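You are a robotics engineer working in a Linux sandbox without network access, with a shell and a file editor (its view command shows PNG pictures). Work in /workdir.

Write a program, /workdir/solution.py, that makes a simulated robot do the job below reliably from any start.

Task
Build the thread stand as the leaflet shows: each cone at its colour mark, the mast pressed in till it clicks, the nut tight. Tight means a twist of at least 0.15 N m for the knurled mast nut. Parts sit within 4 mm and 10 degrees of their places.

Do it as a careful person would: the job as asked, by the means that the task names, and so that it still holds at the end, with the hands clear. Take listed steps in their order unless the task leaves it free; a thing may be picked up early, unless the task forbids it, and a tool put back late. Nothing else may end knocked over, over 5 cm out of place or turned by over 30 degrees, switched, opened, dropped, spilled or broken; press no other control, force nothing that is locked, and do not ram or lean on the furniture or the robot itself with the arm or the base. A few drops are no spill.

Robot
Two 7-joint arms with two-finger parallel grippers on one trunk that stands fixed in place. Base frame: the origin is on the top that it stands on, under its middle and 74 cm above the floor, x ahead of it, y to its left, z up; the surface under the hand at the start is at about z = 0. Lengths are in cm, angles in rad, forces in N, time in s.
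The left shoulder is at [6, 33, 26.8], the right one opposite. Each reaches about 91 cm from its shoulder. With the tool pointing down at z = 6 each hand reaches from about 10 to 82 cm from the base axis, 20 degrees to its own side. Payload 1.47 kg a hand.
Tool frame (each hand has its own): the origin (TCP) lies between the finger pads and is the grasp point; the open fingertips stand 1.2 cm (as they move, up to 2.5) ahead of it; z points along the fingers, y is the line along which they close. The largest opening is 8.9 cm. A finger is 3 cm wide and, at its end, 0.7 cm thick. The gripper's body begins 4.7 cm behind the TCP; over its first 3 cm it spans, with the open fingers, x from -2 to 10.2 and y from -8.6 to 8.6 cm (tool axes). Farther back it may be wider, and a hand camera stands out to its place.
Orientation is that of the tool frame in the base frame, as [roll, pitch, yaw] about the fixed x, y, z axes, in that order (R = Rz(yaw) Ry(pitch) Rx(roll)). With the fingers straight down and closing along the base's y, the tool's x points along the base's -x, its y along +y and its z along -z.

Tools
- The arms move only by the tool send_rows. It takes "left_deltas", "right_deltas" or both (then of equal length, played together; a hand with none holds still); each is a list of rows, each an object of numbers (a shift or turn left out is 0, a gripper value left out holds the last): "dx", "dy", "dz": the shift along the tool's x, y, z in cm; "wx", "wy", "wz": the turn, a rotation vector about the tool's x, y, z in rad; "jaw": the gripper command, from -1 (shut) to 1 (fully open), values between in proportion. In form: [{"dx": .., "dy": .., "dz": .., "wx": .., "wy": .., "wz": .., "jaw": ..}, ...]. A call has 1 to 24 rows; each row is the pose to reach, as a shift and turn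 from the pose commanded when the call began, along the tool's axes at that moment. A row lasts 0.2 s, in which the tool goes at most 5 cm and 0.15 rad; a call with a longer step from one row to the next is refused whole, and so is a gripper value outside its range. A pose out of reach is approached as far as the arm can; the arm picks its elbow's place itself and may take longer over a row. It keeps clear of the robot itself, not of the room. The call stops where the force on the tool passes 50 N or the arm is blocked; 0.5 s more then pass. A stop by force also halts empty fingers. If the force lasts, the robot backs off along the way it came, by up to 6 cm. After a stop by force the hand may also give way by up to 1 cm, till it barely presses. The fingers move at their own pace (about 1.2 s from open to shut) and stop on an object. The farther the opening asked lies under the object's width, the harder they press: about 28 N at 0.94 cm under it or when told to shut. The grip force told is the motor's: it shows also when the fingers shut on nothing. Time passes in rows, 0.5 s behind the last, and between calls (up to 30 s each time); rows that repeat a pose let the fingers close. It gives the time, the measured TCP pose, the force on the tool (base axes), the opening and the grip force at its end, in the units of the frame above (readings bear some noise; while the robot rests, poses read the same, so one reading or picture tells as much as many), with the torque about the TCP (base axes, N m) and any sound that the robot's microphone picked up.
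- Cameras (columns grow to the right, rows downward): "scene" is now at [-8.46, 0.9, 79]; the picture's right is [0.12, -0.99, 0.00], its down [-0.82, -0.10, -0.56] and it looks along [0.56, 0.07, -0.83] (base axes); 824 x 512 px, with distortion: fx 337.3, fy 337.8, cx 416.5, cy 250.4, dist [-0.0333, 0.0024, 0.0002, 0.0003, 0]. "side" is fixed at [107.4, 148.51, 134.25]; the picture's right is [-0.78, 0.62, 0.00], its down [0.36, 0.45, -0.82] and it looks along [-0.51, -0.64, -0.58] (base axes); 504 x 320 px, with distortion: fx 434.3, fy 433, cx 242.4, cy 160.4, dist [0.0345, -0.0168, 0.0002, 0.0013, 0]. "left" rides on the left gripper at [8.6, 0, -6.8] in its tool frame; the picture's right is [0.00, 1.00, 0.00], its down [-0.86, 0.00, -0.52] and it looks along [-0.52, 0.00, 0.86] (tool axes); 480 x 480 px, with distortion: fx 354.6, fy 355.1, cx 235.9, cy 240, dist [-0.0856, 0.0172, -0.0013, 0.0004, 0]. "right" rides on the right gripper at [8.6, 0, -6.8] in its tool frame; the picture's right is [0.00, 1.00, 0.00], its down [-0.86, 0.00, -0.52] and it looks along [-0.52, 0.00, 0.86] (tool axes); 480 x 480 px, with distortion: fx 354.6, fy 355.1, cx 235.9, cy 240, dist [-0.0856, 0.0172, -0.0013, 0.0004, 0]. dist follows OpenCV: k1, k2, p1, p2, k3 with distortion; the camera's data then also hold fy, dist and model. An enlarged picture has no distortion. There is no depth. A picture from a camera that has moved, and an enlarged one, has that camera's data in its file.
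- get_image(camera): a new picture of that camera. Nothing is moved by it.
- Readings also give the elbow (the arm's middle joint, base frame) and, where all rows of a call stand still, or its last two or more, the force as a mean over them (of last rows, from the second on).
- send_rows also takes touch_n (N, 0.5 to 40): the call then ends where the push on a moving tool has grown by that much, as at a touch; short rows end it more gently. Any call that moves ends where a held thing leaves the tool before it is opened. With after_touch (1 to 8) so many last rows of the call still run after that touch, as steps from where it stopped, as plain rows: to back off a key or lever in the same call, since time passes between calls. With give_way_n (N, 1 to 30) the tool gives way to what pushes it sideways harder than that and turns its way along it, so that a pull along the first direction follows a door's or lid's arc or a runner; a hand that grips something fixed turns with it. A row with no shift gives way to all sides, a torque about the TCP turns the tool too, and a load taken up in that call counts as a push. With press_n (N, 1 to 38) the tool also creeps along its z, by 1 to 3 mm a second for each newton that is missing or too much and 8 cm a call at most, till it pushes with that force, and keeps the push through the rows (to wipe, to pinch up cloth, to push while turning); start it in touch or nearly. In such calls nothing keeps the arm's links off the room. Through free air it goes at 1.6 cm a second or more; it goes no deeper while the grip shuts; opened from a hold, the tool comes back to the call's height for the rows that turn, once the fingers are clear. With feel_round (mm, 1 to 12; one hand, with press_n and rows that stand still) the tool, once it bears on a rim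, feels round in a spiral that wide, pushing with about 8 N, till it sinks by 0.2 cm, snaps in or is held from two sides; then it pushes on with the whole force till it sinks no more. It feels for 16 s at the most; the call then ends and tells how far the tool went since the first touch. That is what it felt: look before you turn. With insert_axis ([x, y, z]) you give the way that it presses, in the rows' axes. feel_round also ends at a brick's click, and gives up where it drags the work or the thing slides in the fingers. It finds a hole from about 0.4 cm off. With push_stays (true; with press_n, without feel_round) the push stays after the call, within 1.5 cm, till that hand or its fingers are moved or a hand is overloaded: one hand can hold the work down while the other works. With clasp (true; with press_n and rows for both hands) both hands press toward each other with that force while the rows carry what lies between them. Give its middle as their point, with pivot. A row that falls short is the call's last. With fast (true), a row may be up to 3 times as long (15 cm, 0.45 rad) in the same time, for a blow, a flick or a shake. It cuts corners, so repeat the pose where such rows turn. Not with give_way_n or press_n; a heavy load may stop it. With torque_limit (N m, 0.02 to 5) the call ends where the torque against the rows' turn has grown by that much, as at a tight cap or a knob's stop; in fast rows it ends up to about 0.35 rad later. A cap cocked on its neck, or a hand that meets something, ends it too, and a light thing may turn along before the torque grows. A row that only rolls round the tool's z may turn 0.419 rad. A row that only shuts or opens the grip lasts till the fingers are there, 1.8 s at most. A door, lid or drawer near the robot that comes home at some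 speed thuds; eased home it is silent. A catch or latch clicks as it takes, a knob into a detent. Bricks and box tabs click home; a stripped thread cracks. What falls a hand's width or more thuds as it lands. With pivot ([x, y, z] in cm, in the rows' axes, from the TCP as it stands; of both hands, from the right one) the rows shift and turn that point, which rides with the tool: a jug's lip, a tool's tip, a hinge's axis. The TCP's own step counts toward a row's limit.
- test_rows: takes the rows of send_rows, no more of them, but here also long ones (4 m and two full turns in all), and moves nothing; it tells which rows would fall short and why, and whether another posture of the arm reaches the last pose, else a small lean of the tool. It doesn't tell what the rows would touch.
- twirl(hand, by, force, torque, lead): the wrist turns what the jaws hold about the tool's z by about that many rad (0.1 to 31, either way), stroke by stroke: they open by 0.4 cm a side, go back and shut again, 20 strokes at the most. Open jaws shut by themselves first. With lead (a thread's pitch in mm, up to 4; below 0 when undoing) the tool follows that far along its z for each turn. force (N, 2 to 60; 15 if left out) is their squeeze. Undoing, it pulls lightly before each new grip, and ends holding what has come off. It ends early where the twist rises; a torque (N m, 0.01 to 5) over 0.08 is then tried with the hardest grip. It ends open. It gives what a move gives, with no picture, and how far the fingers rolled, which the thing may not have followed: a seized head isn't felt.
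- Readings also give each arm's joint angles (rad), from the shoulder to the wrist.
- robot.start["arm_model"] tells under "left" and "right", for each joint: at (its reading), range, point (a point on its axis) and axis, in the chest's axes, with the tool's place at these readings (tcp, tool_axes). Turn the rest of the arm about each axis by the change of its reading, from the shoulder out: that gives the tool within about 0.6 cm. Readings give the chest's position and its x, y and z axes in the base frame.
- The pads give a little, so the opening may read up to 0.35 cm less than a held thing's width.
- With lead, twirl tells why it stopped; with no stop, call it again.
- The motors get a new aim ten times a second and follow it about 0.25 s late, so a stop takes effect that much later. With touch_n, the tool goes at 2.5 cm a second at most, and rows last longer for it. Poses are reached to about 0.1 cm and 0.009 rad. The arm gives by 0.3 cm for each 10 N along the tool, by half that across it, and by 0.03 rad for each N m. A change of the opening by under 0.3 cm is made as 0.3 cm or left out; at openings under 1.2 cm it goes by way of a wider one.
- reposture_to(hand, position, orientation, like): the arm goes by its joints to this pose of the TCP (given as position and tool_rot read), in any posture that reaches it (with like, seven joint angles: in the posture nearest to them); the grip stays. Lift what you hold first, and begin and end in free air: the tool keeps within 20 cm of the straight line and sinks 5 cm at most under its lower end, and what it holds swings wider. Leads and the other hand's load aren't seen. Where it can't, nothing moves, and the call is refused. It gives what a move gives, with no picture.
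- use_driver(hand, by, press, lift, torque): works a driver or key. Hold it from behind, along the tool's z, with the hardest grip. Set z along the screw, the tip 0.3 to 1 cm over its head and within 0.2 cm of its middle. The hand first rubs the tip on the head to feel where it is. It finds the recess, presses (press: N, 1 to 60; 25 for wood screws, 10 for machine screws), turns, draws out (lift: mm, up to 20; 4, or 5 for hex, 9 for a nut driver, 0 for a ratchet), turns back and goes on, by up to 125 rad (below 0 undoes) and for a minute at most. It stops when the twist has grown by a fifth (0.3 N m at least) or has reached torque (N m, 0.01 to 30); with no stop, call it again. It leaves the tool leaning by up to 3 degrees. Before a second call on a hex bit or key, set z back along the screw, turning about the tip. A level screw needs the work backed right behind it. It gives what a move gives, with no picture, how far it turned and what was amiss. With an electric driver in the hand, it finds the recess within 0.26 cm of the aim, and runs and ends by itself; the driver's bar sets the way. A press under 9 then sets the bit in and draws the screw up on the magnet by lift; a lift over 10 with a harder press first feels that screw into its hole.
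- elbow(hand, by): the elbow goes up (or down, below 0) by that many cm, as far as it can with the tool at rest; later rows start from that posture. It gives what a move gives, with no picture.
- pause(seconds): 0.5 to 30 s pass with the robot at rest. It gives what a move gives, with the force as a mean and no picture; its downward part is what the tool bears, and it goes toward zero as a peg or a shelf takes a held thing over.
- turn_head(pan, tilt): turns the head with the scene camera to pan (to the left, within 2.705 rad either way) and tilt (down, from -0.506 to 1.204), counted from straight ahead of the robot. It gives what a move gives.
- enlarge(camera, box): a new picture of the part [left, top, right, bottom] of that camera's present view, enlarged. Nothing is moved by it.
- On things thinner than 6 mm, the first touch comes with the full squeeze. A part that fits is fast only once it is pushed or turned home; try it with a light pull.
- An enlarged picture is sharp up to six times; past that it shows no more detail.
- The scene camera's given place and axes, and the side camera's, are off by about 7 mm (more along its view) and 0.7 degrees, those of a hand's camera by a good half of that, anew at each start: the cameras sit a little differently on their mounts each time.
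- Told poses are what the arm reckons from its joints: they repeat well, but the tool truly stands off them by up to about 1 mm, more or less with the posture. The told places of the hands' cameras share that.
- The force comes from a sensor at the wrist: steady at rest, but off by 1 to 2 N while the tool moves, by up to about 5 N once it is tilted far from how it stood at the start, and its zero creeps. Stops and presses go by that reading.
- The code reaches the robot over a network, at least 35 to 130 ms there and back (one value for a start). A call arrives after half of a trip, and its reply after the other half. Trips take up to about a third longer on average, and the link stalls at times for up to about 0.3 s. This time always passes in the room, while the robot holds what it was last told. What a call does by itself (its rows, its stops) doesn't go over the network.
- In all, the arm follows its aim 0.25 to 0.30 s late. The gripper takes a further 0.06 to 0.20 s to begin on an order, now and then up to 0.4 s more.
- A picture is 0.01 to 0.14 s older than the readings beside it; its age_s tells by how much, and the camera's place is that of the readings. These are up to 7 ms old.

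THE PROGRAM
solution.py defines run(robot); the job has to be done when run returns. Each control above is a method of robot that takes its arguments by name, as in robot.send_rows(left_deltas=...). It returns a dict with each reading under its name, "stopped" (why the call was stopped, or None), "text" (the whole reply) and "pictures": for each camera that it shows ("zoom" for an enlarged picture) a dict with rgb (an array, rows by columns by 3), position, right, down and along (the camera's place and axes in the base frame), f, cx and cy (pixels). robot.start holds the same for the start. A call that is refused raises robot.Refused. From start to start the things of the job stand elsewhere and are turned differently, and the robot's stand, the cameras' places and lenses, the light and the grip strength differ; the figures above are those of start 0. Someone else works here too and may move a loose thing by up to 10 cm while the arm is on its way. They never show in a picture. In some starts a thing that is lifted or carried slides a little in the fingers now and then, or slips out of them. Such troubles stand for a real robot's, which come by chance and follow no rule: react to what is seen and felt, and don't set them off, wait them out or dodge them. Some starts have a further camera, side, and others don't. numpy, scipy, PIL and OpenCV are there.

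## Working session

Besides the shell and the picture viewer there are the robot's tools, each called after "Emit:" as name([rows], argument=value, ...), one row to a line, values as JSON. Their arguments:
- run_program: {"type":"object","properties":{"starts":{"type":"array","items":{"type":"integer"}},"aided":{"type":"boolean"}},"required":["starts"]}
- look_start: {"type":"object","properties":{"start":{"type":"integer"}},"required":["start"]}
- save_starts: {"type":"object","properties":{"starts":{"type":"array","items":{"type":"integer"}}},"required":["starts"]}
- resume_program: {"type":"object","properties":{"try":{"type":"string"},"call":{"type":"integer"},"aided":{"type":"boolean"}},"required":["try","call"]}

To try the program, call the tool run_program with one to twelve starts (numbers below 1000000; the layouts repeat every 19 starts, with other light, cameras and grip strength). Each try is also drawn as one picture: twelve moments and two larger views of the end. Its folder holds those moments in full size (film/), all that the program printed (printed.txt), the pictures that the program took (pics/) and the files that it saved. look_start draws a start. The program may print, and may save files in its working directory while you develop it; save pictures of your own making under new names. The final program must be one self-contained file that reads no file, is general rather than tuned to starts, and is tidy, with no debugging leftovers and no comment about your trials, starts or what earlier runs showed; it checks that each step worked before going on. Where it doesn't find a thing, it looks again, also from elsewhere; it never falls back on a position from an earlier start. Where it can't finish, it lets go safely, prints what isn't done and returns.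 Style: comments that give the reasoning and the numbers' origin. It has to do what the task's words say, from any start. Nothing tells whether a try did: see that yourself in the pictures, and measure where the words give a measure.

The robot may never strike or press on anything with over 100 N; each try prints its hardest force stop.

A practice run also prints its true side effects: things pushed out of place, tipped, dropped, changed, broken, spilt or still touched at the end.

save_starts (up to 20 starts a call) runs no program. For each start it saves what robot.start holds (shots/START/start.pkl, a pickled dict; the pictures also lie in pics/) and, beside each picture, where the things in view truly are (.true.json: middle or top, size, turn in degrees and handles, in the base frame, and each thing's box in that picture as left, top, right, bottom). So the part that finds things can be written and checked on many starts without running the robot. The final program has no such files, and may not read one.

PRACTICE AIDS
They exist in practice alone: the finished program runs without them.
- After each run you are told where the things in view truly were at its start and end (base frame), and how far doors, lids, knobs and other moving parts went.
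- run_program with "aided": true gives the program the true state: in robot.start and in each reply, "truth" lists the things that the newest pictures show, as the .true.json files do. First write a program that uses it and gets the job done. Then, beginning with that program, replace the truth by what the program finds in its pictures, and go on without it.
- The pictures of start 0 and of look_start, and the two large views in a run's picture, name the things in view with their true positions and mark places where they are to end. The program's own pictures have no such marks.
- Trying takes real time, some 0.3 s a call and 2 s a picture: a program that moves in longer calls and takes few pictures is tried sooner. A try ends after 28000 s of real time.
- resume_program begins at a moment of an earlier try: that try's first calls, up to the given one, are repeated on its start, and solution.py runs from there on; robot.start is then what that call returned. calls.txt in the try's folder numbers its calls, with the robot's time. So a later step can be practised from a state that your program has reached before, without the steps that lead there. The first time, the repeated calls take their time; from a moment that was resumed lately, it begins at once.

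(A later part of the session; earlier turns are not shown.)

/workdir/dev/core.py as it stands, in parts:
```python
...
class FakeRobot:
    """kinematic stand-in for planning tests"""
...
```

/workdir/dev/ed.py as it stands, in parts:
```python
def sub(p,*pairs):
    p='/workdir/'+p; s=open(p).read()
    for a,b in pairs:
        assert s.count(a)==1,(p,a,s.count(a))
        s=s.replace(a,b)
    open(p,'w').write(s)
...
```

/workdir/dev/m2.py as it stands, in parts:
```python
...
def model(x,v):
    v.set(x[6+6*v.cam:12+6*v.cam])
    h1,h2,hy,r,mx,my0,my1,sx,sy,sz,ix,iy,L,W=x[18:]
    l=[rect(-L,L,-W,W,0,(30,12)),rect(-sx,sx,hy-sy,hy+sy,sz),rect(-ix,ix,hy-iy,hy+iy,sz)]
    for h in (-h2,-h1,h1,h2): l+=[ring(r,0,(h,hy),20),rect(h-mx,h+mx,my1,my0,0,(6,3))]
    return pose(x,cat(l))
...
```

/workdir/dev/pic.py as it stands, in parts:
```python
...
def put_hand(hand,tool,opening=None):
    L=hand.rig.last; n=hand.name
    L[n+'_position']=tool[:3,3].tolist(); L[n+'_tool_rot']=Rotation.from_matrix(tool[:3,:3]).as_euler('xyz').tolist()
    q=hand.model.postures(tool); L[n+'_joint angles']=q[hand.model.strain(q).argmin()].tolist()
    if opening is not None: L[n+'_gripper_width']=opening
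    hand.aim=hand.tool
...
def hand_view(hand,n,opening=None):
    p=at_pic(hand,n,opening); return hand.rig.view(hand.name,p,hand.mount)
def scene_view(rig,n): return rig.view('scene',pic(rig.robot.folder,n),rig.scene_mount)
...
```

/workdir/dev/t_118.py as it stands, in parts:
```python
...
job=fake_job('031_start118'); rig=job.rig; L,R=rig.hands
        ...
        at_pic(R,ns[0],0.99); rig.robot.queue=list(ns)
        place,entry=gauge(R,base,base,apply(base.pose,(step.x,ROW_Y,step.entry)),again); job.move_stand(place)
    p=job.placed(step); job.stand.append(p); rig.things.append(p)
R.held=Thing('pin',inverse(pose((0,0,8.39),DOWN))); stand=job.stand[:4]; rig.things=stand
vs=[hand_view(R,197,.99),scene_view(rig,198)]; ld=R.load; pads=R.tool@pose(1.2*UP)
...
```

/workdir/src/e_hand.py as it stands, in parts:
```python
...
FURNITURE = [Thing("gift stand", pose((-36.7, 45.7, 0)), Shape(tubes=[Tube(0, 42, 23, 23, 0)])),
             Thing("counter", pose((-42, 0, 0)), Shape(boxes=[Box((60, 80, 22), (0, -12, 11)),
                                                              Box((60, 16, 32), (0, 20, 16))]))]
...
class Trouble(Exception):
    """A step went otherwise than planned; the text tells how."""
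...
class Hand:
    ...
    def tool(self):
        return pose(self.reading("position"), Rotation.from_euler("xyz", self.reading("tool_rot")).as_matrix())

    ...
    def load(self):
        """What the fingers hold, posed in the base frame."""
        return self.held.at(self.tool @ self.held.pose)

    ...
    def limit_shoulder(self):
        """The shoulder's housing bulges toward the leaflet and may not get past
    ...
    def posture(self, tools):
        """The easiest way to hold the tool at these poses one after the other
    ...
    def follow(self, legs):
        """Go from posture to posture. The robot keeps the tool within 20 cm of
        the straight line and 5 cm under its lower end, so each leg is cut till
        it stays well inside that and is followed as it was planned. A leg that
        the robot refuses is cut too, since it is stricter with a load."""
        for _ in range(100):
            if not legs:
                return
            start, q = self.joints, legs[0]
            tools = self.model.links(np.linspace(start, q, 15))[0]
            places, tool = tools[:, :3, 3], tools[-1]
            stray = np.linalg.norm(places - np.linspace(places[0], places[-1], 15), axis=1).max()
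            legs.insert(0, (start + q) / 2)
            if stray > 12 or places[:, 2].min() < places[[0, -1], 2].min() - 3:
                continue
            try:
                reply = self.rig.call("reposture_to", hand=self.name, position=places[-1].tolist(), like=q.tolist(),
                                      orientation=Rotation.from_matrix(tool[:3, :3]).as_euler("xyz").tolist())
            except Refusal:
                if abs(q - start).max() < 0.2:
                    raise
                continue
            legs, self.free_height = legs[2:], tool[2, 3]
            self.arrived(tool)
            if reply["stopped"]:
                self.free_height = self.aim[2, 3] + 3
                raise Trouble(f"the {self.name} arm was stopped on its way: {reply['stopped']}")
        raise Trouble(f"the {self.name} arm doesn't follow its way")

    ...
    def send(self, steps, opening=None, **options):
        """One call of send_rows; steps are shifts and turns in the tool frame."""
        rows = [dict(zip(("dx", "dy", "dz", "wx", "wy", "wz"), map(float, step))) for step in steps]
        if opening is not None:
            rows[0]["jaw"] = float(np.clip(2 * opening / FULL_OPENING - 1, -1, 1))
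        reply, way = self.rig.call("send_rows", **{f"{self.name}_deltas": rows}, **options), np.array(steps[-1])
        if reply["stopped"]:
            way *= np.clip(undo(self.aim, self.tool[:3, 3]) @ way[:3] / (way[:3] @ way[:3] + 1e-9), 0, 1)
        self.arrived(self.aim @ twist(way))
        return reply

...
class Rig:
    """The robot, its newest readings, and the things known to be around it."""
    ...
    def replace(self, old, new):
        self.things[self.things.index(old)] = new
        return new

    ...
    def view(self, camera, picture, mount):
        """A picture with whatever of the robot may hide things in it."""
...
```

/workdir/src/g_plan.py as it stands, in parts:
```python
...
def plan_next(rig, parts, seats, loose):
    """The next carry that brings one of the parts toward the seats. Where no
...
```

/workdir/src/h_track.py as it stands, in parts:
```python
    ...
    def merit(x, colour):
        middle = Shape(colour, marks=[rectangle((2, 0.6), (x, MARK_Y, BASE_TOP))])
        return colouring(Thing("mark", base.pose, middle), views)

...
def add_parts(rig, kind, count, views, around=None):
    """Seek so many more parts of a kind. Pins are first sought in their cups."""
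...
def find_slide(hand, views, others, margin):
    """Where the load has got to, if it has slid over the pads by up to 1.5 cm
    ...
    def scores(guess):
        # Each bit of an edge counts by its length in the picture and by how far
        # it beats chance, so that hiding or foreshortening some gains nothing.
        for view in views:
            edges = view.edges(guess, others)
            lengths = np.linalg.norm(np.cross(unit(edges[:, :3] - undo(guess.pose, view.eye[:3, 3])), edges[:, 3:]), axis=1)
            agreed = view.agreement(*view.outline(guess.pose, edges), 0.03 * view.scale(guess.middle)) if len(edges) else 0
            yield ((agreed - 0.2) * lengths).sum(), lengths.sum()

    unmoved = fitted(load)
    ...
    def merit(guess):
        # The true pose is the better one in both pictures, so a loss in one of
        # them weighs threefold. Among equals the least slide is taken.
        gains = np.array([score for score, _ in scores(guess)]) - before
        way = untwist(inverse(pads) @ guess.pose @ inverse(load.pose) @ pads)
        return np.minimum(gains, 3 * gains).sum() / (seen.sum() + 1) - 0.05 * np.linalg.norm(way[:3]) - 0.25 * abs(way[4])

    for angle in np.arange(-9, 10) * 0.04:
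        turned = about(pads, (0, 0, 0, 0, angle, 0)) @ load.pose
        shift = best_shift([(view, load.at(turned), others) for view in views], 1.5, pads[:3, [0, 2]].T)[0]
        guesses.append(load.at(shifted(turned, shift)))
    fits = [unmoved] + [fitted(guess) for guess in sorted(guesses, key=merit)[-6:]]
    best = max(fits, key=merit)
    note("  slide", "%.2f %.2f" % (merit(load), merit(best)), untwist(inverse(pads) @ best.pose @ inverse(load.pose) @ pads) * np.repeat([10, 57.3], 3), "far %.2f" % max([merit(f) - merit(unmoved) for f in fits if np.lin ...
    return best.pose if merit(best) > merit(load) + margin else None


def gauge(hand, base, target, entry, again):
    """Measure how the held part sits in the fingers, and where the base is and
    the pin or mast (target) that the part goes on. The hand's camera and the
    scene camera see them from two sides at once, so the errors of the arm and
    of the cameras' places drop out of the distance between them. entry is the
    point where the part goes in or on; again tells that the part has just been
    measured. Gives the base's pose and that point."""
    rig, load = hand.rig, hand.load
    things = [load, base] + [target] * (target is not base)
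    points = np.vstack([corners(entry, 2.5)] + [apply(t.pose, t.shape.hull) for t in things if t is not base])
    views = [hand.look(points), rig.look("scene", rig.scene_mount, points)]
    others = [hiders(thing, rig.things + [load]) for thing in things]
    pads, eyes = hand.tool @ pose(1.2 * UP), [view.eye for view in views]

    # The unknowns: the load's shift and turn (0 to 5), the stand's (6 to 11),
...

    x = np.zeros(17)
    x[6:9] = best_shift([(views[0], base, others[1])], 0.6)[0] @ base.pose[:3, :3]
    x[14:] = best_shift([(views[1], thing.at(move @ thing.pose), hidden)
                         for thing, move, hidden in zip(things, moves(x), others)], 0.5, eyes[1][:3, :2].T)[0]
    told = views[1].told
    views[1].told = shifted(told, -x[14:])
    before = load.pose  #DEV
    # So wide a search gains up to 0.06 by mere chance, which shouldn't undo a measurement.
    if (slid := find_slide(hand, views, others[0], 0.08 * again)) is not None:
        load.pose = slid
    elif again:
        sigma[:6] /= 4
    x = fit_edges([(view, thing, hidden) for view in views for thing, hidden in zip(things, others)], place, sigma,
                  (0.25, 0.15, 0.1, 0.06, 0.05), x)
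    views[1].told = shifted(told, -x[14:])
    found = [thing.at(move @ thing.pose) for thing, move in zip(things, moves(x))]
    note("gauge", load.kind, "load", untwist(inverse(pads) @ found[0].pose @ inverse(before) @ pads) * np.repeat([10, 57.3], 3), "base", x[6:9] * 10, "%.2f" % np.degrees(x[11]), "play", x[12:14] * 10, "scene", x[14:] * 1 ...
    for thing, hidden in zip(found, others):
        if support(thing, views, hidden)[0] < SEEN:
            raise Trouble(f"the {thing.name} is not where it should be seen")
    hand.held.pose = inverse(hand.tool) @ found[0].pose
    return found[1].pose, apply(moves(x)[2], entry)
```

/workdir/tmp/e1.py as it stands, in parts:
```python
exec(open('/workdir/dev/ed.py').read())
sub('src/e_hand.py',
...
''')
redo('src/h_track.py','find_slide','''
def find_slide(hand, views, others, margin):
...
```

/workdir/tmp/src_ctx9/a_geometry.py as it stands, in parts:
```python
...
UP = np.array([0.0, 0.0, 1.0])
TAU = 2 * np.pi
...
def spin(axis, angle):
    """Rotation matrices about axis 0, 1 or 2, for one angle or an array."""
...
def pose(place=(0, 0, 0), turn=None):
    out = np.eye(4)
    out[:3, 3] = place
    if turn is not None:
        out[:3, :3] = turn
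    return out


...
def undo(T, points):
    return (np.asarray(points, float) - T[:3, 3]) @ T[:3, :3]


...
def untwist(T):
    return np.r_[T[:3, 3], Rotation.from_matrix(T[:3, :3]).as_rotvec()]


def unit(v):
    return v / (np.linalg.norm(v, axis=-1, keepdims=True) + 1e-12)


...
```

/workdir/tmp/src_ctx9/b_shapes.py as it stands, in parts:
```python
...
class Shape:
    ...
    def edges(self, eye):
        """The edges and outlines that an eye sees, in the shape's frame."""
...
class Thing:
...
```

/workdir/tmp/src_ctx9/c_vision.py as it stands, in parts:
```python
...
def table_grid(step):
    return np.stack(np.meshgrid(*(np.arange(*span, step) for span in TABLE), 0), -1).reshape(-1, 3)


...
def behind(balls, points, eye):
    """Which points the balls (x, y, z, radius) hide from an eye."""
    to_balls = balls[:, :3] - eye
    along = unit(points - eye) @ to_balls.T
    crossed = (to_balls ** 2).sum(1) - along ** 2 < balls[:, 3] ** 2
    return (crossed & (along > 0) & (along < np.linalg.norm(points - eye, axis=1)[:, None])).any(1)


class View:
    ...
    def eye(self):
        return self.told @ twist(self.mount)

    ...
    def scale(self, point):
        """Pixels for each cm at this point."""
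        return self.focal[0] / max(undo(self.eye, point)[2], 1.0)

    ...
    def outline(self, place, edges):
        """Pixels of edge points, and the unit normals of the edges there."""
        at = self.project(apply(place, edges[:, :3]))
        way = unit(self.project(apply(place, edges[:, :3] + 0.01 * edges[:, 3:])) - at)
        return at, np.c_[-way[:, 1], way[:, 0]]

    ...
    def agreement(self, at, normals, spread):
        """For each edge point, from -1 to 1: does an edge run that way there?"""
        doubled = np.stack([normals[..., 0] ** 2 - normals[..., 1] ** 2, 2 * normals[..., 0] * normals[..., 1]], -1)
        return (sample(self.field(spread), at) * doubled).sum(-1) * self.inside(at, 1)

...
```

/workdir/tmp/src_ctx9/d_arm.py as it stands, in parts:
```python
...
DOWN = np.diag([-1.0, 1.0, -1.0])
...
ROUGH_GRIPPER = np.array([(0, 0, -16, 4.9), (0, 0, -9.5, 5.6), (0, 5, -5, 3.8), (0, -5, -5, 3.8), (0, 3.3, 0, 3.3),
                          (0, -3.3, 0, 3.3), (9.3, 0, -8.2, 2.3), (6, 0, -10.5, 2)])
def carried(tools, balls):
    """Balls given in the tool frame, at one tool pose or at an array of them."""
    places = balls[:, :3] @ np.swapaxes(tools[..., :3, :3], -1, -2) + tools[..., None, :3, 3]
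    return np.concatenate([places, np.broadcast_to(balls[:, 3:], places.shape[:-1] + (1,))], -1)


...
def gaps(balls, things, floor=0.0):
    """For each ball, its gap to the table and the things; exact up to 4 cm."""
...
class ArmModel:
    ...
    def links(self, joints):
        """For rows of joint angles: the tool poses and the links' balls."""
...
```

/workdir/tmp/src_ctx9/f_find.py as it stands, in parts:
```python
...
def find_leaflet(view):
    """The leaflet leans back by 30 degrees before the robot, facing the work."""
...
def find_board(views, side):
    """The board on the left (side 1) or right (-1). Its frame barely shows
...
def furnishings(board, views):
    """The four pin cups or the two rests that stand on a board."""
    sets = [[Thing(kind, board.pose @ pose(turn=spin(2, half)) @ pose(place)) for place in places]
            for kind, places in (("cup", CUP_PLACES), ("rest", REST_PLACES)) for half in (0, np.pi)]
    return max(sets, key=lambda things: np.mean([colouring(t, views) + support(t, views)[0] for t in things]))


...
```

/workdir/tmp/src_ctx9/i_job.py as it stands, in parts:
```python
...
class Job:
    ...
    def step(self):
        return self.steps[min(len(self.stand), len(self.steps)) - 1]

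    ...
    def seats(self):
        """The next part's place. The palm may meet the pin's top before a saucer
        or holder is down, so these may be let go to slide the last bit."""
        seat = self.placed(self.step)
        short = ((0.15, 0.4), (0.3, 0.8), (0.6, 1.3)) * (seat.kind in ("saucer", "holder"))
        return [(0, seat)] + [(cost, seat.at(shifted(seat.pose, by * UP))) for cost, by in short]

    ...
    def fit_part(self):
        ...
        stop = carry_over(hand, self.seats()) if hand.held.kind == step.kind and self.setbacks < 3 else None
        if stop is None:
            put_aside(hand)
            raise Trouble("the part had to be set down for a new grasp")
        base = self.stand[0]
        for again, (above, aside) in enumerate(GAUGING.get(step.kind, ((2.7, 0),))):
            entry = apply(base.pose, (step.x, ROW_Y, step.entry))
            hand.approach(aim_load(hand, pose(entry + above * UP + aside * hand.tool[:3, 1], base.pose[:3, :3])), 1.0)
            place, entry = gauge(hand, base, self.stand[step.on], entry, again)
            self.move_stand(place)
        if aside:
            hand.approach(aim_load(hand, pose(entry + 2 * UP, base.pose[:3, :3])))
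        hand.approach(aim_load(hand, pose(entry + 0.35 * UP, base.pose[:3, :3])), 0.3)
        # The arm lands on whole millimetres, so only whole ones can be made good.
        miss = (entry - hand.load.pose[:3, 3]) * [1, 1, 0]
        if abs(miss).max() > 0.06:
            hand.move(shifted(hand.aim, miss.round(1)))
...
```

```bash
cd /workdir && cat > tmp/e2.py <<'E'
exec(open('/workdir/dev/ed.py').read())
sub('src/h_track.py',
("def gauge(hand, base, target, entry, again):","def gauge(hand, base, target, entry, again, wary):"),
("""    point where the part goes in or on; again tells that the part has just been
    measured. Gives the base's pose and that point.\"\"\"""","""    point where the part goes in or on. again tells that the part has just been
    measured higher up, and wary that it may have slid since. Gives the base's
    pose and that point.\"\"\""""),
("""    # So wide a search gains up to 0.06 by mere chance, which shouldn't undo a measurement.
    if (slid := find_slide(hand, views, others[0], 0.08 * again)) is not None:
        load.pose = slid
    elif again:
        sigma[:6] /= 4
""","""    if again:
        # Right over the hole its rim can pass for the part's foot, so a slide
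        # that is seen here is only a reason to measure from higher up again.
        if wary and find_slide(hand, views, others[0], 0.08) is not None:
            raise Trouble(f"the {load.name} may have slid in the fingers")
        sigma[:6] /= 4
    elif (slid := find_slide(hand, views, others[0], 0)) is not None:
        load.pose = slid
"""),
("""            lengths = np.linalg.norm(np.cross(unit(edges[:, :3] - undo(guess.pose, view.eye[:3, 3])), edges[:, 3:]), axis=1)
            agreed = view.agreement(*view.outline(guess.pose, edges), 0.03 * view.scale(guess.middle)) if len(edges) else 0
            yield ((agreed - 0.2) * lengths).sum(), lengths.sum()
""","""            rays = unit(edges[:, :3] - undo(guess.pose, view.eye[:3, 3]))
            lengths, spread = np.linalg.norm(np.cross(rays, edges[:, 3:]), axis=1), 0.03 * view.scale(guess.middle)
            agreed = view.agreement(*view.outline(guess.pose, edges), spread) if len(edges) else 0
            yield ((agreed - 0.2) * lengths).sum(), lengths.sum()
"""),
("""        way = untwist(inverse(pads) @ guess.pose @ inverse(load.pose) @ pads)
        return np.minimum(gains, 3 * gains).sum() / (seen.sum() + 1) - 0.05 * np.linalg.norm(way[:3]) - 0.25 * abs(way[4])
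""","""        gain = np.minimum(gains, 3 * gains).sum() / (seen.sum() + 1)
        way = untwist(inverse(pads) @ guess.pose @ inverse(load.pose) @ pads)
        return gain - 0.05 * np.linalg.norm(way[:3]) - 0.25 * abs(way[4])
"""),
("return best.pose if merit(best) > merit(load) + margin else None","return best.pose if merit(best) > max(merit(load), merit(unmoved) if margin else -np.inf) + margin else None"))
sub('src/i_job.py',("self.stand[step.on], entry, again)","self.stand[step.on], entry, again, not self.setbacks)"))
# simpler: the margin is counted from the refitted old pose; None means it hasn't slid
sub('src/h_track.py',("return best.pose if merit(best) > max(merit(load), merit(unmoved) if margin else -np.inf) + margin else None","return best.pose if merit(best) >= merit(unmoved) + margin else None"),
("""    and 20 degrees; None if that fits no better, by a margin, than where it was.\"\"\"""","""    and 20 degrees; None unless that beats its old place by the margin.\"\"\""""),
("""    elif (slid := find_slide(hand, views, others[0], 0)) is not None:
        load.pose = slid
""","""    else:
        load.pose = find_slide(hand, views, others[0], 0)
"""))
E
python3 tmp/e2.py; python3 - <<'E'
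s=open('/workdir/dev/t_118.py').read().split("R.held=Thing('pin',inverse(pose((0,0,8.39),DOWN))); stand")[0]
s=s.replace("again); job.move_stand","again,False); job.move_stand")
s+='''
R.held=None; job.stand=job.stand[:4]
for h in rig.hands: put_hand(h,pose((26,60*np.sign(h.model.shoulder[1]),36),DOWN),3)
leaf=find_leaflet(rig.first_view); rig.things=[leaf]+job.stand
for h in rig.hands: h.limit_shoulder()
views=[hand_view(R,n,2) for n in (215,219,222)]; put_hand(R,pose((26,-60,36),DOWN),3)
wide=[scene_view(rig,n) for n in (210,211,212)]
for side in (1,-1):
    b=find_board(wide,side); rig.things+=[b]+list(furnishings(b,wide))
add_parts(rig,'pin',1,wide+views,np.r_[37,-13,18]); pin=rig.things[-1]; print(pin.kind,pin.middle,pin.axis)
for flip in (0,1):
    t0=time.time(); seats=job.seats(); p=plan_next(rig,[pin],seats,[pin])
    print(p and (p.hand.name,p.cost,p.seats is seats,untwist(p.grasp.tool),p.pick.tool[:3,3],p.pick.tool[:3,2]),time.time()-t0)
    pin.pose=pin.pose@pose(9*UP,DOWN)
'''
open('/workdir/dev/t_118b.py','w').write(s)
E
OMP_NUM_THREADS=1 python3 dev/t_118b.py | tail -12 &
OMP_NUM_THREADS=1 python3 dev/t_117.py 117 0 3 10 14 7 | cut -c1-130; wait
```

```text
117 leaflet [[ 28.71 -19.33   0.4 ]
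 [ 13.24  22.63  25.82]] [23.38 31.44 29.62] [ 1.04 -1.31 -0.43  2.58 -0.43  1.82 -2.33] [-0.25  3.05]
  left [ 1.17 -1.51 -0.61  1.96 -1.01  2.4  -2.09] [26. 60. 36.]
    min [2.85 2.85 2.85 2.86 2.87 2.9  2.92 2.96 3.   3.05 3.1  3.16] [3 3 3 3 3 3 3 3 3 3 3 3]
  right [-0.   -0.22 -0.02  1.94 -0.03  1.43 -2.38] [ 47.26 -34.93  34.67]
    min [15.15 15.12 15.08 15.04 15.    8.08  7.81  7.54  5.91  5.45  5.01  4.6 ] [62 62 62 62 62  2  2  2  1  1  1  1]
  right [-0.77 -0.48 -0.12  2.11 -0.06  1.51 -2.44] [ 26. -60.  36.]
    min [4.6  4.23 3.89 3.61 3.38 3.21 3.1  3.06 3.09 3.19 3.35 3.58] [1 1 1 1 1 1 1 1 1 1 1 1]
0 leaflet [[ 26.51 -18.36   0.4 ]
 [ 14.25  24.64  25.82]] [35.56 47.86 33.66] [ 0.03 -0.55 -0.37  2.2  -0.19  1.47  2.88] [-0.3   3.05]
  left [ 0.79 -0.79 -0.54  1.88 -0.61  1.87  2.54] [34.99 46.57 46.13]
    min [3.6  4.11 4.63 4.98 4.5  4.1  3.81 3.62 3.56 3.63 3.85 4.66] [1 1 1 6 6 6 6 6 6 6 6 3]
  left [ 1.17 -1.51 -0.62  1.96 -1.01  2.39  2.62] [26. 60. 36.]
    min [4.66 3.72 3.5  3.46 3.56 3.38 3.15 2.99 2.92 2.92 2.98 3.12] [3 6 6 6 6 3 3 3 3 3 3 3]
  right [-0.04 -0.1  -0.02  1.87 -0.04  1.37 -2.4 ] [ 50.79 -36.52  32.72]
    min [7.48 7.32 7.17 7.04 6.92 6.74 6.31 5.91 5.54 5.2  4.9  4.65] [2 2 2 2 2 1 1 1 1 1 1 1]
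  right [-0.77 -0.48 -0.12  2.11 -0.06  1.5  -2.44] [ 26. -60.  36.]
    min [4.65 4.44 4.28 4.18 4.14 4.16 4.23 4.36 4.55 4.78 5.04 5.84] [1 1 1 1 1 1 1 1 1 1 1 2]
3 leaflet [[ 27.59 -19.26   0.4 ]
 [ 12.47  22.83  25.82]] [24.74 30.32 30.87] [ 1.06 -1.23 -0.43  2.52 -0.41  1.79 -2.33] [-0.13  3.05]
  left [ 1.3  -1.59 -0.53  1.94 -1.06  2.52 -1.22] [26. 60. 36.]
    min [3.19 3.17 3.17 3.2  3.25 3.32 3.41 3.52 3.65 3.79 3.95 5.64] [ 3  3  3  3  3  3  3  3  3  3  3 63]
  right [-0.06 -0.22  0.02  1.93 -0.01  1.42 -1.22] [ 47.43 -34.97  34.5 ]
    min [15.18 15.14  8.16  7.85  7.55  7.25  5.89  5.38  4.89  4.43  4.01  3.63] [62 62  2  2  2  2  1  1  1  1  1  1]
  right [-0.89 -0.47 -0.03  2.11 -0.02  1.5  -0.13] [ 26. -60.  36.]
    min [3.63 3.31 3.06 2.88 2.77 2.74 2.8  2.94 3.15 3.43 3.77 4.78] [1 1 1 1 1 1 1 1 1 1 1 2]
10 leaflet [[ 29.44 -19.5    0.4 ]
 [ 10.91  21.2   25.82]] [24.78 30.31 26.71] [ 0.94 -1.24 -0.45  2.66 -0.43  1.68 -2.4 ] [-0.07  3.05]
  left [ 1.17 -1.51 -0.62  1.96 -1.01  2.39 -2.09] [26. 60. 36.]
    min [2.29 2.75 2.71 2.7  2.7  2.72 2.75 2.8  2.86 2.94 3.03 3.14] [7 3 3 3 3 3 3 3 3 3 3 3]
  right [-0.29 -0.13  0.17  1.91  0.01  1.36 -2.09] [ 49.76 -37.92  32.25]
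    min [7.15 6.88 6.62 6.39 6.17 5.64 5.11 4.6  4.12 3.68 3.29 2.95] [2 2 2 2 2 1 1 1 1 1 1 1]
  right [-1.13 -0.48  0.14  2.11  0.07  1.51 -1.79] [ 26. -60.  36.]
    min [2.95 2.68 2.48 2.36 2.33 2.39 2.53 2.75 3.04 3.4  3.8  4.7 ] [1 1 1 1 1 1 1 1 1 1 1 2]
14 leaflet [[ 29.23 -16.57   0.4 ]
 [ 11.59  24.52  25.82]] [22.09 32.28 29.54] [ 1.14 -1.42 -0.43  2.59 -0.46  1.92 -2.24] [0.03 3.05]
  left [ 1.23 -1.56 -0.58  1.95 -1.04  2.46 -2.05] [26. 60. 36.]
    min [3.06 3.1  3.13 3.17 3.21 3.25 3.3  3.35 3.4  3.46 3.52 3.58] [3 3 3 3 3 3 3 3 3 3 3 3]
  right [-0.54 -0.5  -0.29  2.11 -0.14  1.52 -2.36] [ 26. -60.  36.]
    min [15.09 15.01 14.93 11.56 11.45 11.61 12.02  8.41  6.99  5.87  5.18  6.65] [62 62 62  3  3  3  3  1  1  1  1  2]
7 leaflet [[ 28.02 -21.22   0.4 ]
 [ 11.09  20.17  25.82]] [28.39 36.58 31.21] [ 1.19 -1.33 -0.6   2.42 -0.63  1.93 -2.36] [-0.2   3.05]
  left [ 1.23 -1.56 -0.58  1.95 -1.04  2.46 -1.27] [26. 60. 36.]
    min [3.6  3.59 3.57 3.56 3.56 3.55 3.55 3.55 3.56 3.56 3.58 3.59] [3 3 3 3 3 3 3 3 3 3 3 3]
  right [ 0.4  -0.28 -0.28  1.87 -0.27  1.47 -2.18] [ 47.59 -34.94  39.48]
    min [5.71 5.89 6.07 6.25 6.29 6.19 6.09 5.98 5.88 5.78 5.67 5.57] [2 2 2 2 1 1 1 1 1 1 1 1]
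  right [ 0.25 -0.78 -0.75  2.08 -0.5   1.68 -1.96] [ 26. -60.  36.]
    min [5.57 5.47 5.36 5.26 5.16 5.05 4.95 4.85 4.74 4.64 4.54 4.44] [1 1 1 1 1 1 1 1 1 1 1 1]
  slide 0.02 -0.00 [-0.09 -0.14  0.36 -0.    0.63 -0.  ] far -0.34
gauge pin load [-0.43 -0.02  0.63  0.19  0.62  0.  ] base [0.01 0.01 0.04] -0.01 play [0. 0.] scene [-0.2  -0.01  0.37] sup [0.63 0.65 0.96 0.41 0.71 0.61 0.95 0.65] [n5]
gauge pin load [ 0.04  0.02 -0.19 -0.07 -0.4  -0.  ] base [-0.22 -0.19 -0.07] 0.02 play [0. 0.] scene [-0.12 -0.25  0.12] sup [0.66 0.63 0.93 0.28 0.63 0.58 0.94 0.46] [n6]
  slide -0.07 -0.00 [-0.18 -0.09  0.55  0.   -0.06  0.  ] far -0.37
gauge pin load [-0.26  0.    0.62  0.15 -0.04 -0.  ] base [ 0.08 -0.18  0.1 ] 0.00 play [0. 0.] scene [ 0.16 -0.44 -0.23] sup [0.65 0.65 0.97 0.23 0.72 0.6  0.94 0.63] [n7]
gauge pin load [ 0.01  0.04  0.08 -0.    0.16 -0.  ] base [-0.1   0.16 -0.32] 0.01 play [0. 0.] scene [ 0.2  -0.21 -0.25] sup [0.67 0.64 0.98 0.2  0.33 0.54 0.94 0.37] [n8]
   #  fit pin [ 42.56 -14.91   2.55] 0.63 0.52 own 0.56 gap -0.06
   #  fit pin [ 42.58 -14.87   2.66] 0.43 0.48 own 0.41 gap -0.10
   #  fit pin [ 40.86 -14.68   6.54] 0.49 0.40 own 0.47 gap -0.06
pin [ 42.56 -14.91   2.61] [ 0.97 -0.24 -0.  ]
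('right', 5.041606325116967, True, array([ 2.16,  0.  ,  7.3 , -0.  , -1.57, -0.  ]), array([ 39.85, -14.24,   4.76]), array([-0.,  0., -1.])) 1.8312113285064697
('right', 5.041606325116968, True, array([ 2.16,  0.  ,  7.3 , -0.  , -1.57, -0.  ]), array([ 39.85, -14.24,   4.76]), array([-0.,  0., -1.])) 1.266465187072754
```

```bash
cd /workdir && cat > dev/t_park.py <<'E'
exec(open('/workdir/dev/core.py').read())
for st in (117,14,9,11):
    robot=FakeRobot(st); rig=Rig(robot); rig.things=[find_leaflet(rig.first_view)]
    for h in rig.hands: h.limit_shoulder()
    for P in ((26,60,36),(30,68,36),(32,72,38),(38,68,38),(36,76,36)):
        o=[]
        for h in rig.hands:
            place=np.array(P)*[1,np.sign(h.model.shoulder[1]),1]
            c,q=min((h.posture([pose(place,spin(2,a)@DOWN)]) for a in np.arange(8)*TAU/8),key=lambda p:p[0]); tool,B=h.model.links(q[0])
            G=table_grid(1.5); G=G[(G[:,0]>28)&(abs(G[:,1])<60)]
            hid=behind(np.vstack([B[0],carried(tool[0],ROUGH_GRIPPER)]),G,rig.first_view.eye[:3,3])
            o+=['| %.2f'%c,q[0][:4],'furn %.1f leaf %.1f hid %d'%(gaps(B,FURNITURE).min(),gaps(B,rig.things).min(),hid.sum())]
        print(st,P,*o)
E
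OMP_NUM_THREADS=1 python3 dev/t_park.py
```

```text
117 (26, 60, 36) | 0.49 [ 1.17 -1.51 -0.61  1.96] furn 3.2 leaf 21.3 hid 0 | 0.14 [-0.77 -0.48 -0.12  2.11] furn 21.3 leaf 3.6 hid 63
117 (30, 68, 36) | 0.23 [ 0.23 -0.38 -0.98  1.84] furn 21.3 leaf 4.5 hid 0 | 0.09 [-0.9  -0.18 -0.06  1.86] furn 21.3 leaf 4.2 hid 97
117 (32, 72, 38) | 0.27 [ 1.21 -1.22 -0.91  1.51] furn 4.0 leaf 21.3 hid 0 | 0.22 [ 0.06 -0.03 -1.02  1.62] furn 21.3 leaf 5.0 hid 47
117 (38, 68, 38) | 0.28 [ 1.35 -1.2  -0.94  1.49] furn 21.3 leaf 21.3 hid 0 | 0.16 [-1.37  0.    0.55  1.6 ] furn 21.3 leaf 21.3 hid 72
117 (36, 76, 36) | 0.32 [ 1.35 -1.22 -1.01  1.34] furn 21.3 leaf 21.3 hid 0 | 0.09 [-0.97  0.17  0.01  1.45] furn 21.3 leaf 21.3 hid 94
14 (26, 60, 36) | 0.41 [ 1.23 -1.56 -0.58  1.95] furn 3.6 leaf 4.7 hid 0 | 0.15 [-0.54 -0.5  -0.29  2.11] furn 21.3 leaf 6.7 hid 35
14 (30, 68, 36) | 0.27 [ 0.56 -0.64 -1.09  1.82] furn 4.1 leaf 4.7 hid 0 | 0.16 [-0.6  -0.19 -0.32  1.85] furn 21.3 leaf 6.9 hid 89
14 (32, 72, 38) | 0.27 [ 1.21 -1.22 -0.91  1.51] furn 3.9 leaf 4.7 hid 0 | 0.27 [ 1.21 -1.22 -0.91  1.51] furn 6.5 leaf 21.3 hid 0
14 (38, 68, 38) | 0.27 [ 1.35 -1.19 -0.94  1.49] furn 21.3 leaf 4.7 hid 0 | 0.19 [-1.1   0.    0.27  1.6 ] furn 21.3 leaf 21.3 hid 95
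14 (36, 76, 36) | 0.32 [ 1.35 -1.22 -1.01  1.34] furn 21.3 leaf 4.7 hid 0 | 0.17 [-0.66  0.18 -0.34  1.45] furn 21.3 leaf 21.3 hid 113
9 (26, 60, 36) | 0.04 [-1.01 -0.47  0.06  2.11] furn 21.3 leaf 21.3 hid 95 | 0.22 [ 0.56 -1.01 -0.81  2.04] furn 7.9 leaf 4.2 hid 0
9 (30, 68, 36) | 0.04 [-0.9  -0.18 -0.06  1.85] furn 21.3 leaf 21.3 hid 103 | 0.28 [ 0.51 -0.58 -1.09  1.82] furn 12.4 leaf 4.2 hid 0
9 (32, 72, 38) | 0.26 [ 0.08 -0.03 -1.04  1.62] furn 21.3 leaf 6.2 hid 46 | 0.32 [ 1.21 -1.22 -0.91  1.51] furn 6.5 leaf 4.2 hid 0
9 (38, 68, 38) | 0.07 [-1.3   0.    0.47  1.6 ] furn 21.3 leaf 21.3 hid 80 | 0.33 [ 1.35 -1.19 -0.94  1.49] furn 7.9 leaf 4.2 hid 0
9 (36, 76, 36) | 0.05 [-0.97  0.17  0.01  1.45] furn 21.3 leaf 21.3 hid 96 | 0.38 [ 1.35 -1.22 -1.01  1.34] furn 7.7 leaf 4.2 hid 0
11 (26, 60, 36) | 0.48 [ 1.23 -1.56 -0.58  1.95] furn 3.6 leaf 4.1 hid 0 | 0.09 [-0.77 -0.48 -0.12  2.11] furn 21.3 leaf 21.3 hid 64
11 (30, 68, 36) | 0.23 [ 0.31 -0.42 -1.02  1.84] furn 21.3 leaf 3.8 hid 0 | 0.09 [-0.9  -0.18 -0.06  1.85] furn 21.3 leaf 21.3 hid 95
11 (32, 72, 38) | 0.31 [ 1.21 -1.22 -0.91  1.51] furn 4.0 leaf 4.1 hid 0 | 0.23 [ 0.08 -0.03 -1.04  1.62] furn 21.3 leaf 21.3 hid 42
11 (38, 68, 38) | 0.32 [ 1.35 -1.19 -0.94  1.49] furn 21.3 leaf 4.1 hid 0 | 0.16 [-1.39  0.    0.56  1.6 ] furn 21.3 leaf 21.3 hid 65
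11 (36, 76, 36) | 0.37 [ 1.35 -1.22 -1.01  1.34] furn 21.3 leaf 4.1 hid 0 | 0.09 [-0.98  0.17  0.02  1.45] furn 21.3 leaf 21.3 hid 87
```

```bash
cd /workdir && ls runs/031_start115/pics | grep png | tail -42 | tr '\n' ' '; awk '$2>1020' runs/031_start115/calls.txt | tr '\n' ';' | sed 's/reposture_to/R/g;s/send_rows/S/g;s/ s / /g' | cut -c1-1500; cat src/f_find.py | sed -n 95,283p
```

```text
471_zoom.png 472_zoom.png 485_zoom.png 490_zoom.png 499_zoom.png 500_zoom.png 509_zoom.png 513_zoom.png 523_zoom.png 524_zoom.png 534_zoom.png 538_zoom.png 549_zoom.png 550_zoom.png 559_zoom.png 563_zoom.png 574_zoom.png 575_zoom.png 578_zoom.png 579_zoom.png 588_zoom.png 595_zoom.png 619_zoom.png 620_zoom.png 621_zoom.png 625_right.png 628_right.png 631_right.png 636_left.png 639_left.png 642_left.png 646_zoom.png 656_left.png 657_zoom.png 668_left.png 673_zoom.png 682_zoom.png 683_zoom.png 690_zoom.png 694_zoom.png 708_zoom.png 709_zoom.png 533 1021.4 S;534 1023.4 S;535 1024.6 pause;536 1024.7 enlarge;537 1026.5 R;538 1028.0 R;539 1029.6 S;540 1031.2 R;541 1032.8 R;542 1034.0 pause;543 1034.1 enlarge;544 1035.1 S;545 1040.5 S;546 1042.0 S;547 1043.2 pause;548 1044.0 S;549 1044.8 S;550 1045.7 S;551 1046.5 S;552 1047.3 S;553 1048.2 S;554 1049.1 S;555 1049.9 S;556 1050.8 S;557 1051.6 S;558 1052.4 S;559 1055.1 S;560 1056.3 S;561 1057.7 S;562 1059.8 S;563 1061.6 R;564 1064.0 R;565 1065.2 pause;566 1065.3 enlarge;567 1065.4 enlarge;568 1065.5 enlarge;569 1076.1 R;570 1078.0 R;571 1079.2 pause;572 1079.3 get_image;573 1084.0 R;574 1085.2 pause;575 1085.2 get_image;576 1090.2 R;577 1091.4 pause;578 1091.5 get_image;579 1109.5 R;580 1112.4 R;581 1113.6 pause;582 1113.7 get_image;583 1118.5 R;584 1119.7 pause;585 1119.8 get_image;586 1122.3 R;587 1123.5 pause;588 1123.8 get_image;589 1127.3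 S;590 1132.5 R;591 1133.7 pause;592 1133.8 enlarge;593 1134.7 S;594 1140.0 S;595 1141.4 S;596 1142.8 S;597 1144.8 S;598 1146.6 R;599 1148.2 R;600 1149.8 S;601 1151.0 pause;602 1151.1 get_image;603 1151.2 enlarge;604 1155.9 S;605 1157.8 S;606 1158.6 S;607 1163.8 S;608 1165.9 S;609 1167.1 S;610 1168.5 S;611 1169.8 S;612 1170.9 pause;613 1171.0 get_image;614 1173.1 S;615 1174.5 R;616 1175.8 R;617 1177.0 pause;618 1177.1 enlarge;619 1178.1 S;620 1183.3 S;621 1184.7 S;622 1186.3 S;623 1188.4 S;624 1190.8 R;625 1192.8 S;626 1194.0 pause;627 1194.1 enlarge;628 1194.2 enlarge;629 1198.2 S;630 1201.1 S;631 1202.4 S;632 1203.8 S;633 1204.8 S;634
    """For choosing between fits at one place: the number of edge points that
    lie right on a sharp edge. A share wouldn't do, since a saucer taken for
    upside down explains fewer edges, but as well. The colour tells best to
    which side a lying nut has its collar."""
    count = 0.0
    for view in views:
        at, normals = view.outline(thing.pose, view.edges(thing, others))
        if len(at):
            found, weight = view.nearest_edges(at, normals, 2.0)
            along = np.maximum(view.agreement(at, normals, 0.03 * view.scale(thing.middle)), 0)
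            count += (along * weight * np.exp(-((found - at) ** 2).sum(1))).sum()
    return count * colouring(thing, views, others)


def search(kind, views, known, count=1, around=None):
    """Up to count things of a kind that are not known yet, anywhere or within
    a circle (x, y, radius). Colour tells where to try, each lie of the shape is
    laid down there, and the edges decide."""
    shape, turns, known = SHAPES[kind], lies(kind), list(known)
    step = max(0.35, shape.radius / 16)
    seeds = table_grid(step)
    if around is not None:
        seeds = seeds[np.linalg.norm(seeds[:, :2] - around[:2], axis=1) < around[2]]
    seeds[:, 2] = ground_height(seeds, known) + 1.0
    solid = [thing for thing in known if thing.kind not in BEARERS]
    inside, hits, masks = [], [], []
    for view in views:
        mask, scale = view.likeness(shape.colour), view.scale(view.ground(view.centre, 0)[0])
        inside.append(view.inside(view.project(seeds)))
        hits.append(inside[-1] & (sample(maximum_filter(mask, int(1.6 * scale) + 1), view.project(seeds)) > 0.6))
        # A patch much wider than the thing is something else.
        width = int(scale * (6 + 2 * np.median(np.ptp(shape.hull, axis=0))))
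        masks.append(mask * (1 - 0.7 * cv2.blur(mask, (width, width))))

    # Places where many of the pictures have the colour nearby.
    seeds = seeds[np.sum(hits, 0) >= np.maximum(0.4 * np.sum(inside, 0), 1)]
    if len(seeds):
        seeds = seeds[gaps(np.c_[seeds, np.zeros(len(seeds))], known, -np.inf) > 0.2]
    shown = np.array([view.shows(seeds, solid) for view in views])
    seeds, shown = seeds[shown.any(0)], shown[:, shown.any(0)]
    if not len(seeds):
        return []

    middles, colour = np.tile(seeds, (len(turns), 1, 1)), np.zeros((len(turns), len(seeds)))
    for i, turn in enumerate(turns):
        feet = (shape.points - shape.middle) @ turn.T
        feet = feet[feet[:, 2] < feet[:, 2].min() + 1.5]
        feet = feet[np.argsort(feet[:, 2])[::len(feet) // 40 + 1]]
        middles[i, :, 2] = (ground_height(seeds[:, None] + 0.8 * feet, known) - feet[:, 2]).max(1)
        core = middles[i, :, None] + (shape.core - shape.middle) @ turn.T
        for view, mask, seen in zip(views, masks, shown):
            if seen.any():
                colour[i, seen] += sample(mask, view.project(core[seen])).mean(1)
    colour /= shown.sum(0)
    # Tried last are places that only one picture shows, and those on the base,
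    # which has the colours of all but the brightest parts.
    on_base = (abs(seeds[:, 2] - 1 - BASE_TOP) < 0.2) & (shape.colour not in ("steel", "white"))
    priority, need = (1 - 0.5 / shown.sum(0)) * (1 - 0.5 * on_base), SURE + 0.2 + 0.15 * on_base

    found = []
    for _ in range(count + 14):
        best = ((colour.max(0) > 0.2) * colour.max(0) * priority).argmax()
        if len(found) == count or colour[:, best].max() <= 0.2:
            break
        close = np.linalg.norm(seeds[:, :2] - seeds[best, :2], axis=1) < 1.3 + 0.2 * shape.radius
        here = [view for view in views if view.inside(view.project(seeds[close])).any()]
        guesses = []
        for i in np.argsort(-colour[:, close].max(1))[:45]:
            some = np.flatnonzero(close)[np.argsort(-colour[i, close])[:25]]
            guess = Thing(kind, pose(middles[i, some[0]] - turns[i] @ shape.middle, turns[i]))
            shifts, score = middles[i, some] - guess.middle, 0.5 * colour[i, some]
            for view in here:
                edges = shape.edges(undo(guess.pose, view.eye[:3, 3]))
                edges = edges[::len(edges) // 80 + 1]
                at = view.project(apply(guess.pose, edges[:, :3]) + shifts[:, None])
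                spread = 0.4 * step * view.scale(guess.middle)
                score += view.agreement(at, view.outline(guess.pose, edges)[1], spread).mean(1) / len(here)
            guesses.append((score.max(), guess.at(shifted(guess.pose, shifts[score.argmax()]))))
        colour[:, close] = 0
        fits, sure = [], False
        # A nut's grooves can pass for its rims at this coarse stage, so all its lies are fitted.
        for _, guess in sorted(guesses, key=lambda pair: -pair[0])[:None if kind == "nut" else 5]:
            others = hiders(guess, known)
            sigma = [1, 1, 0, 0, 0, 0.05] if kind == "base" else [0.5, 0.5, 0.3, 0.15, 0.15, 0.15]
            fit = refine(guess, here, sigma, others, step * np.array([1.2, 0.8, 0.5, 0.3]))
            edges, colours = support(fit, here, others)[0], colouring(fit, here, others)
            if edges < 0.22 and not fits:
                break
            # It has to rest on something, and can't share its place with another thing.
            if edges + 0.3 * colours > 0.55: note("   #  fit", kind, fit.middle, "%.2f %.2f own %.2f gap %.2f" % (edges, colours, own_support(fit, here, known), gaps(specks(fit), near(fit, known)).min()))  #DEV
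            if (abs(gaps(specks(fit), near(fit, known)).min()) < 0.6 and own_support(fit, here, known) > 0.33
                    and all(np.linalg.norm(fit.middle - other.middle) > 1 for other in others)):
                fits.append(fit)
                # Any white edge has a pin's colour, and a nut's grooves cross its edges.
                sure |= edges + 0.3 * min(colours, 1 - 0.25 * (kind == "pin")) + 0.12 * (kind == "nut") > need[best]
        if sure:
            thing = max(fits, key=lambda fit: evidence(fit, here, hiders(fit, known)))
            found.append(thing)
            known.append(thing)
            colour[:, np.linalg.norm(seeds[:, :2] - thing.middle[:2], axis=1) < 0.7 * shape.radius] = 0
    return found


def pin_on_end(views, known):
    """Where a pin stands that has fallen on its end, or None. Its flanks mirror
    what is round it, but its top is a small bright spot from every side."""
    tops, merit = table_grid(0.25), 0
    tops[:, 2] = ground_height(tops, known) + 9
    tops = tops[gaps(np.c_[tops, np.zeros(len(tops))], known, -np.inf) > 1]
    for view in views:
        mask, at = view.likeness("steel"), view.project(tops)
        width = int(3 * view.scale(view.ground(view.centre, 9)[0]))
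        # The top itself gives about 0.55, a bright line 0.3, and all else under 0.
        merit = merit + view.inside(at) * (sample(mask - 2 * cv2.blur(mask, (width, width)), at) - 0.2)
    note("   # pin on end", tops[merit.argmax()], merit.max())  #DEV
    return pose(tops[merit.argmax()] - 9 * UP) if merit.max() > 1.2 else None


def find_leaflet(view):
    """The leaflet leans back by 30 degrees before the robot, facing the work."""
    guesses = [slide(Thing("leaflet", pose((27, 0, 0.3), spin(2, np.pi / 2 + yaw) @ spin(0, -0.53))), view, 9)
               for yaw in np.arange(-0.24, 0.25, 0.02)]
    best = refine(max(guesses, key=lambda guess: support(guess, [view])[0]), [view], [1, 1, 0, 0, 0, 0.03],
                  reaches=(0.6, 0.4, 0.3))
    return best if support(best, [view])[0] > 0.3 else None


def find_board(views, side):
    """The board on the left (side 1) or right (-1). Its frame barely shows
    against the table, so it is found by the rim of its felt, in a plan of the
    table drawn from the pictures."""
    cell = 0.2
    places = np.stack(np.meshgrid(np.arange(*TABLE[0], cell), side * np.arange(-8, TABLE[1][1], cell), BOARD_TOP), -1)
    flat, felt, count = places.reshape(-1, 3), 0, 1e-3
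    for view in views:
        seen = view.inside(view.project(flat))
        # What stands on the rim is neither felt nor wood, and so counts for nothing.
        felt = felt + seen * sample(view.likeness("felt") - view.likeness("wood"), view.project(flat))
        count = count + seen
    plan = (felt / count).reshape(places.shape[:2]).astype(np.float32)
    around = np.stack(np.meshgrid(cell * np.arange(-100, 101), side * cell * np.arange(-100, 101), 0), -1)[:, :, 0]
    guesses = []
    for turn in spin(2, np.arange(-0.8, 0.8, 0.025)):
        beyond = (abs(around @ turn)[..., :2] - np.divide(FELT, 2)).max(-1)
        rims = [-beyond * np.exp(-(beyond / width) ** 2) for width in (0.5, 2.5)]
        pattern = sum(rim / abs(rim).sum() for rim in rims) + 0.3 * (beyond < 0) / (beyond < 0).sum()
        score = cv2.filter2D(plan, -1, pattern.astype(np.float32), borderType=cv2.BORDER_CONSTANT)
        guesses.append((score.max(), Thing("board", pose(flat[score.argmax()] * [1, 1, 0], turn))))
    score, board = max(guesses, key=lambda guess: guess[0])
    return refine(board, views, [0.2, 0.2, 0, 0, 0, 0.02], reaches=(0.25, 0.2, 0.15)) if score > 0.8 else None


def furnishings(board, views):
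    """The four pin cups or the two rests that stand on a board."""
    sets = [[Thing(kind, board.pose @ pose(turn=spin(2, half)) @ pose(place)) for place in places]
            for kind, places in (("cup", CUP_PLACES), ("rest", REST_PLACES)) for half in (0, np.pi)]
    return max(sets, key=lambda things: np.mean([colouring(t, views) + support(t, views)[0] for t in things]))


def calibrate(sightings, mount_sigma, thing_sigma=np.zeros(6), anchors=()):
    """Find the error of a camera's mount from things of known shape. Each
    sighting is a view, a thing, and the pose in which the view seems to show
    it. The things may move together by thing_sigma; that move is given back.
    anchors are further views, each with a thing whose place is certain."""
    mount, sigma = sightings[0][0].mount, np.r_[mount_sigma, thing_sigma] + 1e-6
    frame = pose(sightings[0][1].middle)
    pixels = [view.project(apply(seeming, thing.shape.hull)) for view, thing, seeming in sightings]
    pairs = [sighting[:2] for sighting in sightings] + list(anchors)

    def place(x, k):
        view, thing = pairs[k]
        return view.told @ twist(x[:6]), about(frame, x[6:] * (k < len(sightings))) @ thing.pose

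    def misses(x):
        off = [view.project(apply(where, thing.shape.hull), eye) - pixels[k]
               for k, (view, thing, _) in enumerate(sightings) for eye, where in [place(x, k)]]
        return np.r_[np.ravel(np.vstack(off)) / 3, x / sigma]

    x = least_squares(misses, np.zeros(12), x_scale=sigma, loss="soft_l1").x
    x = fit_edges([(view, thing, ()) for view, thing in pairs], place, sigma, (0.35, 0.25, 0.15, 0.1, 0.08, 0.08), x)
    mount[:] = x[:6]
    return about(frame, x[6:])


def sight(thing, view):
    """The sighting of a thing by a camera that may still be 2 cm off, or None."""
    seen = refine(slide(thing, view, 3.0), [view], [0.5, 0.5, 0.5, 0.02, 0.02, 0.03], (), (0.5, 0.3, 0.15))
    edges, share = support(seen, [view])
    return (view, thing, seen.pose) if edges > SURE and share > 0.4 else None
```

```bash
cd /workdir; ls; ls src; grep -n "60 \* \|26, 60\|def park" -n src/*.py
```

```text
dev
pics
runs
shots
solution.py
src
start0
tmp
a_geometry.py
b_shapes.py
c_vision.py
d_arm.py
e_hand.py
f_find.py
g_plan.py
h_track.py
i_job.py
src/e_hand.py:306:    def park(self):
src/e_hand.py:308:        place = np.array([26, 60 * np.sign(self.model.shoulder[1]), 36])
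```

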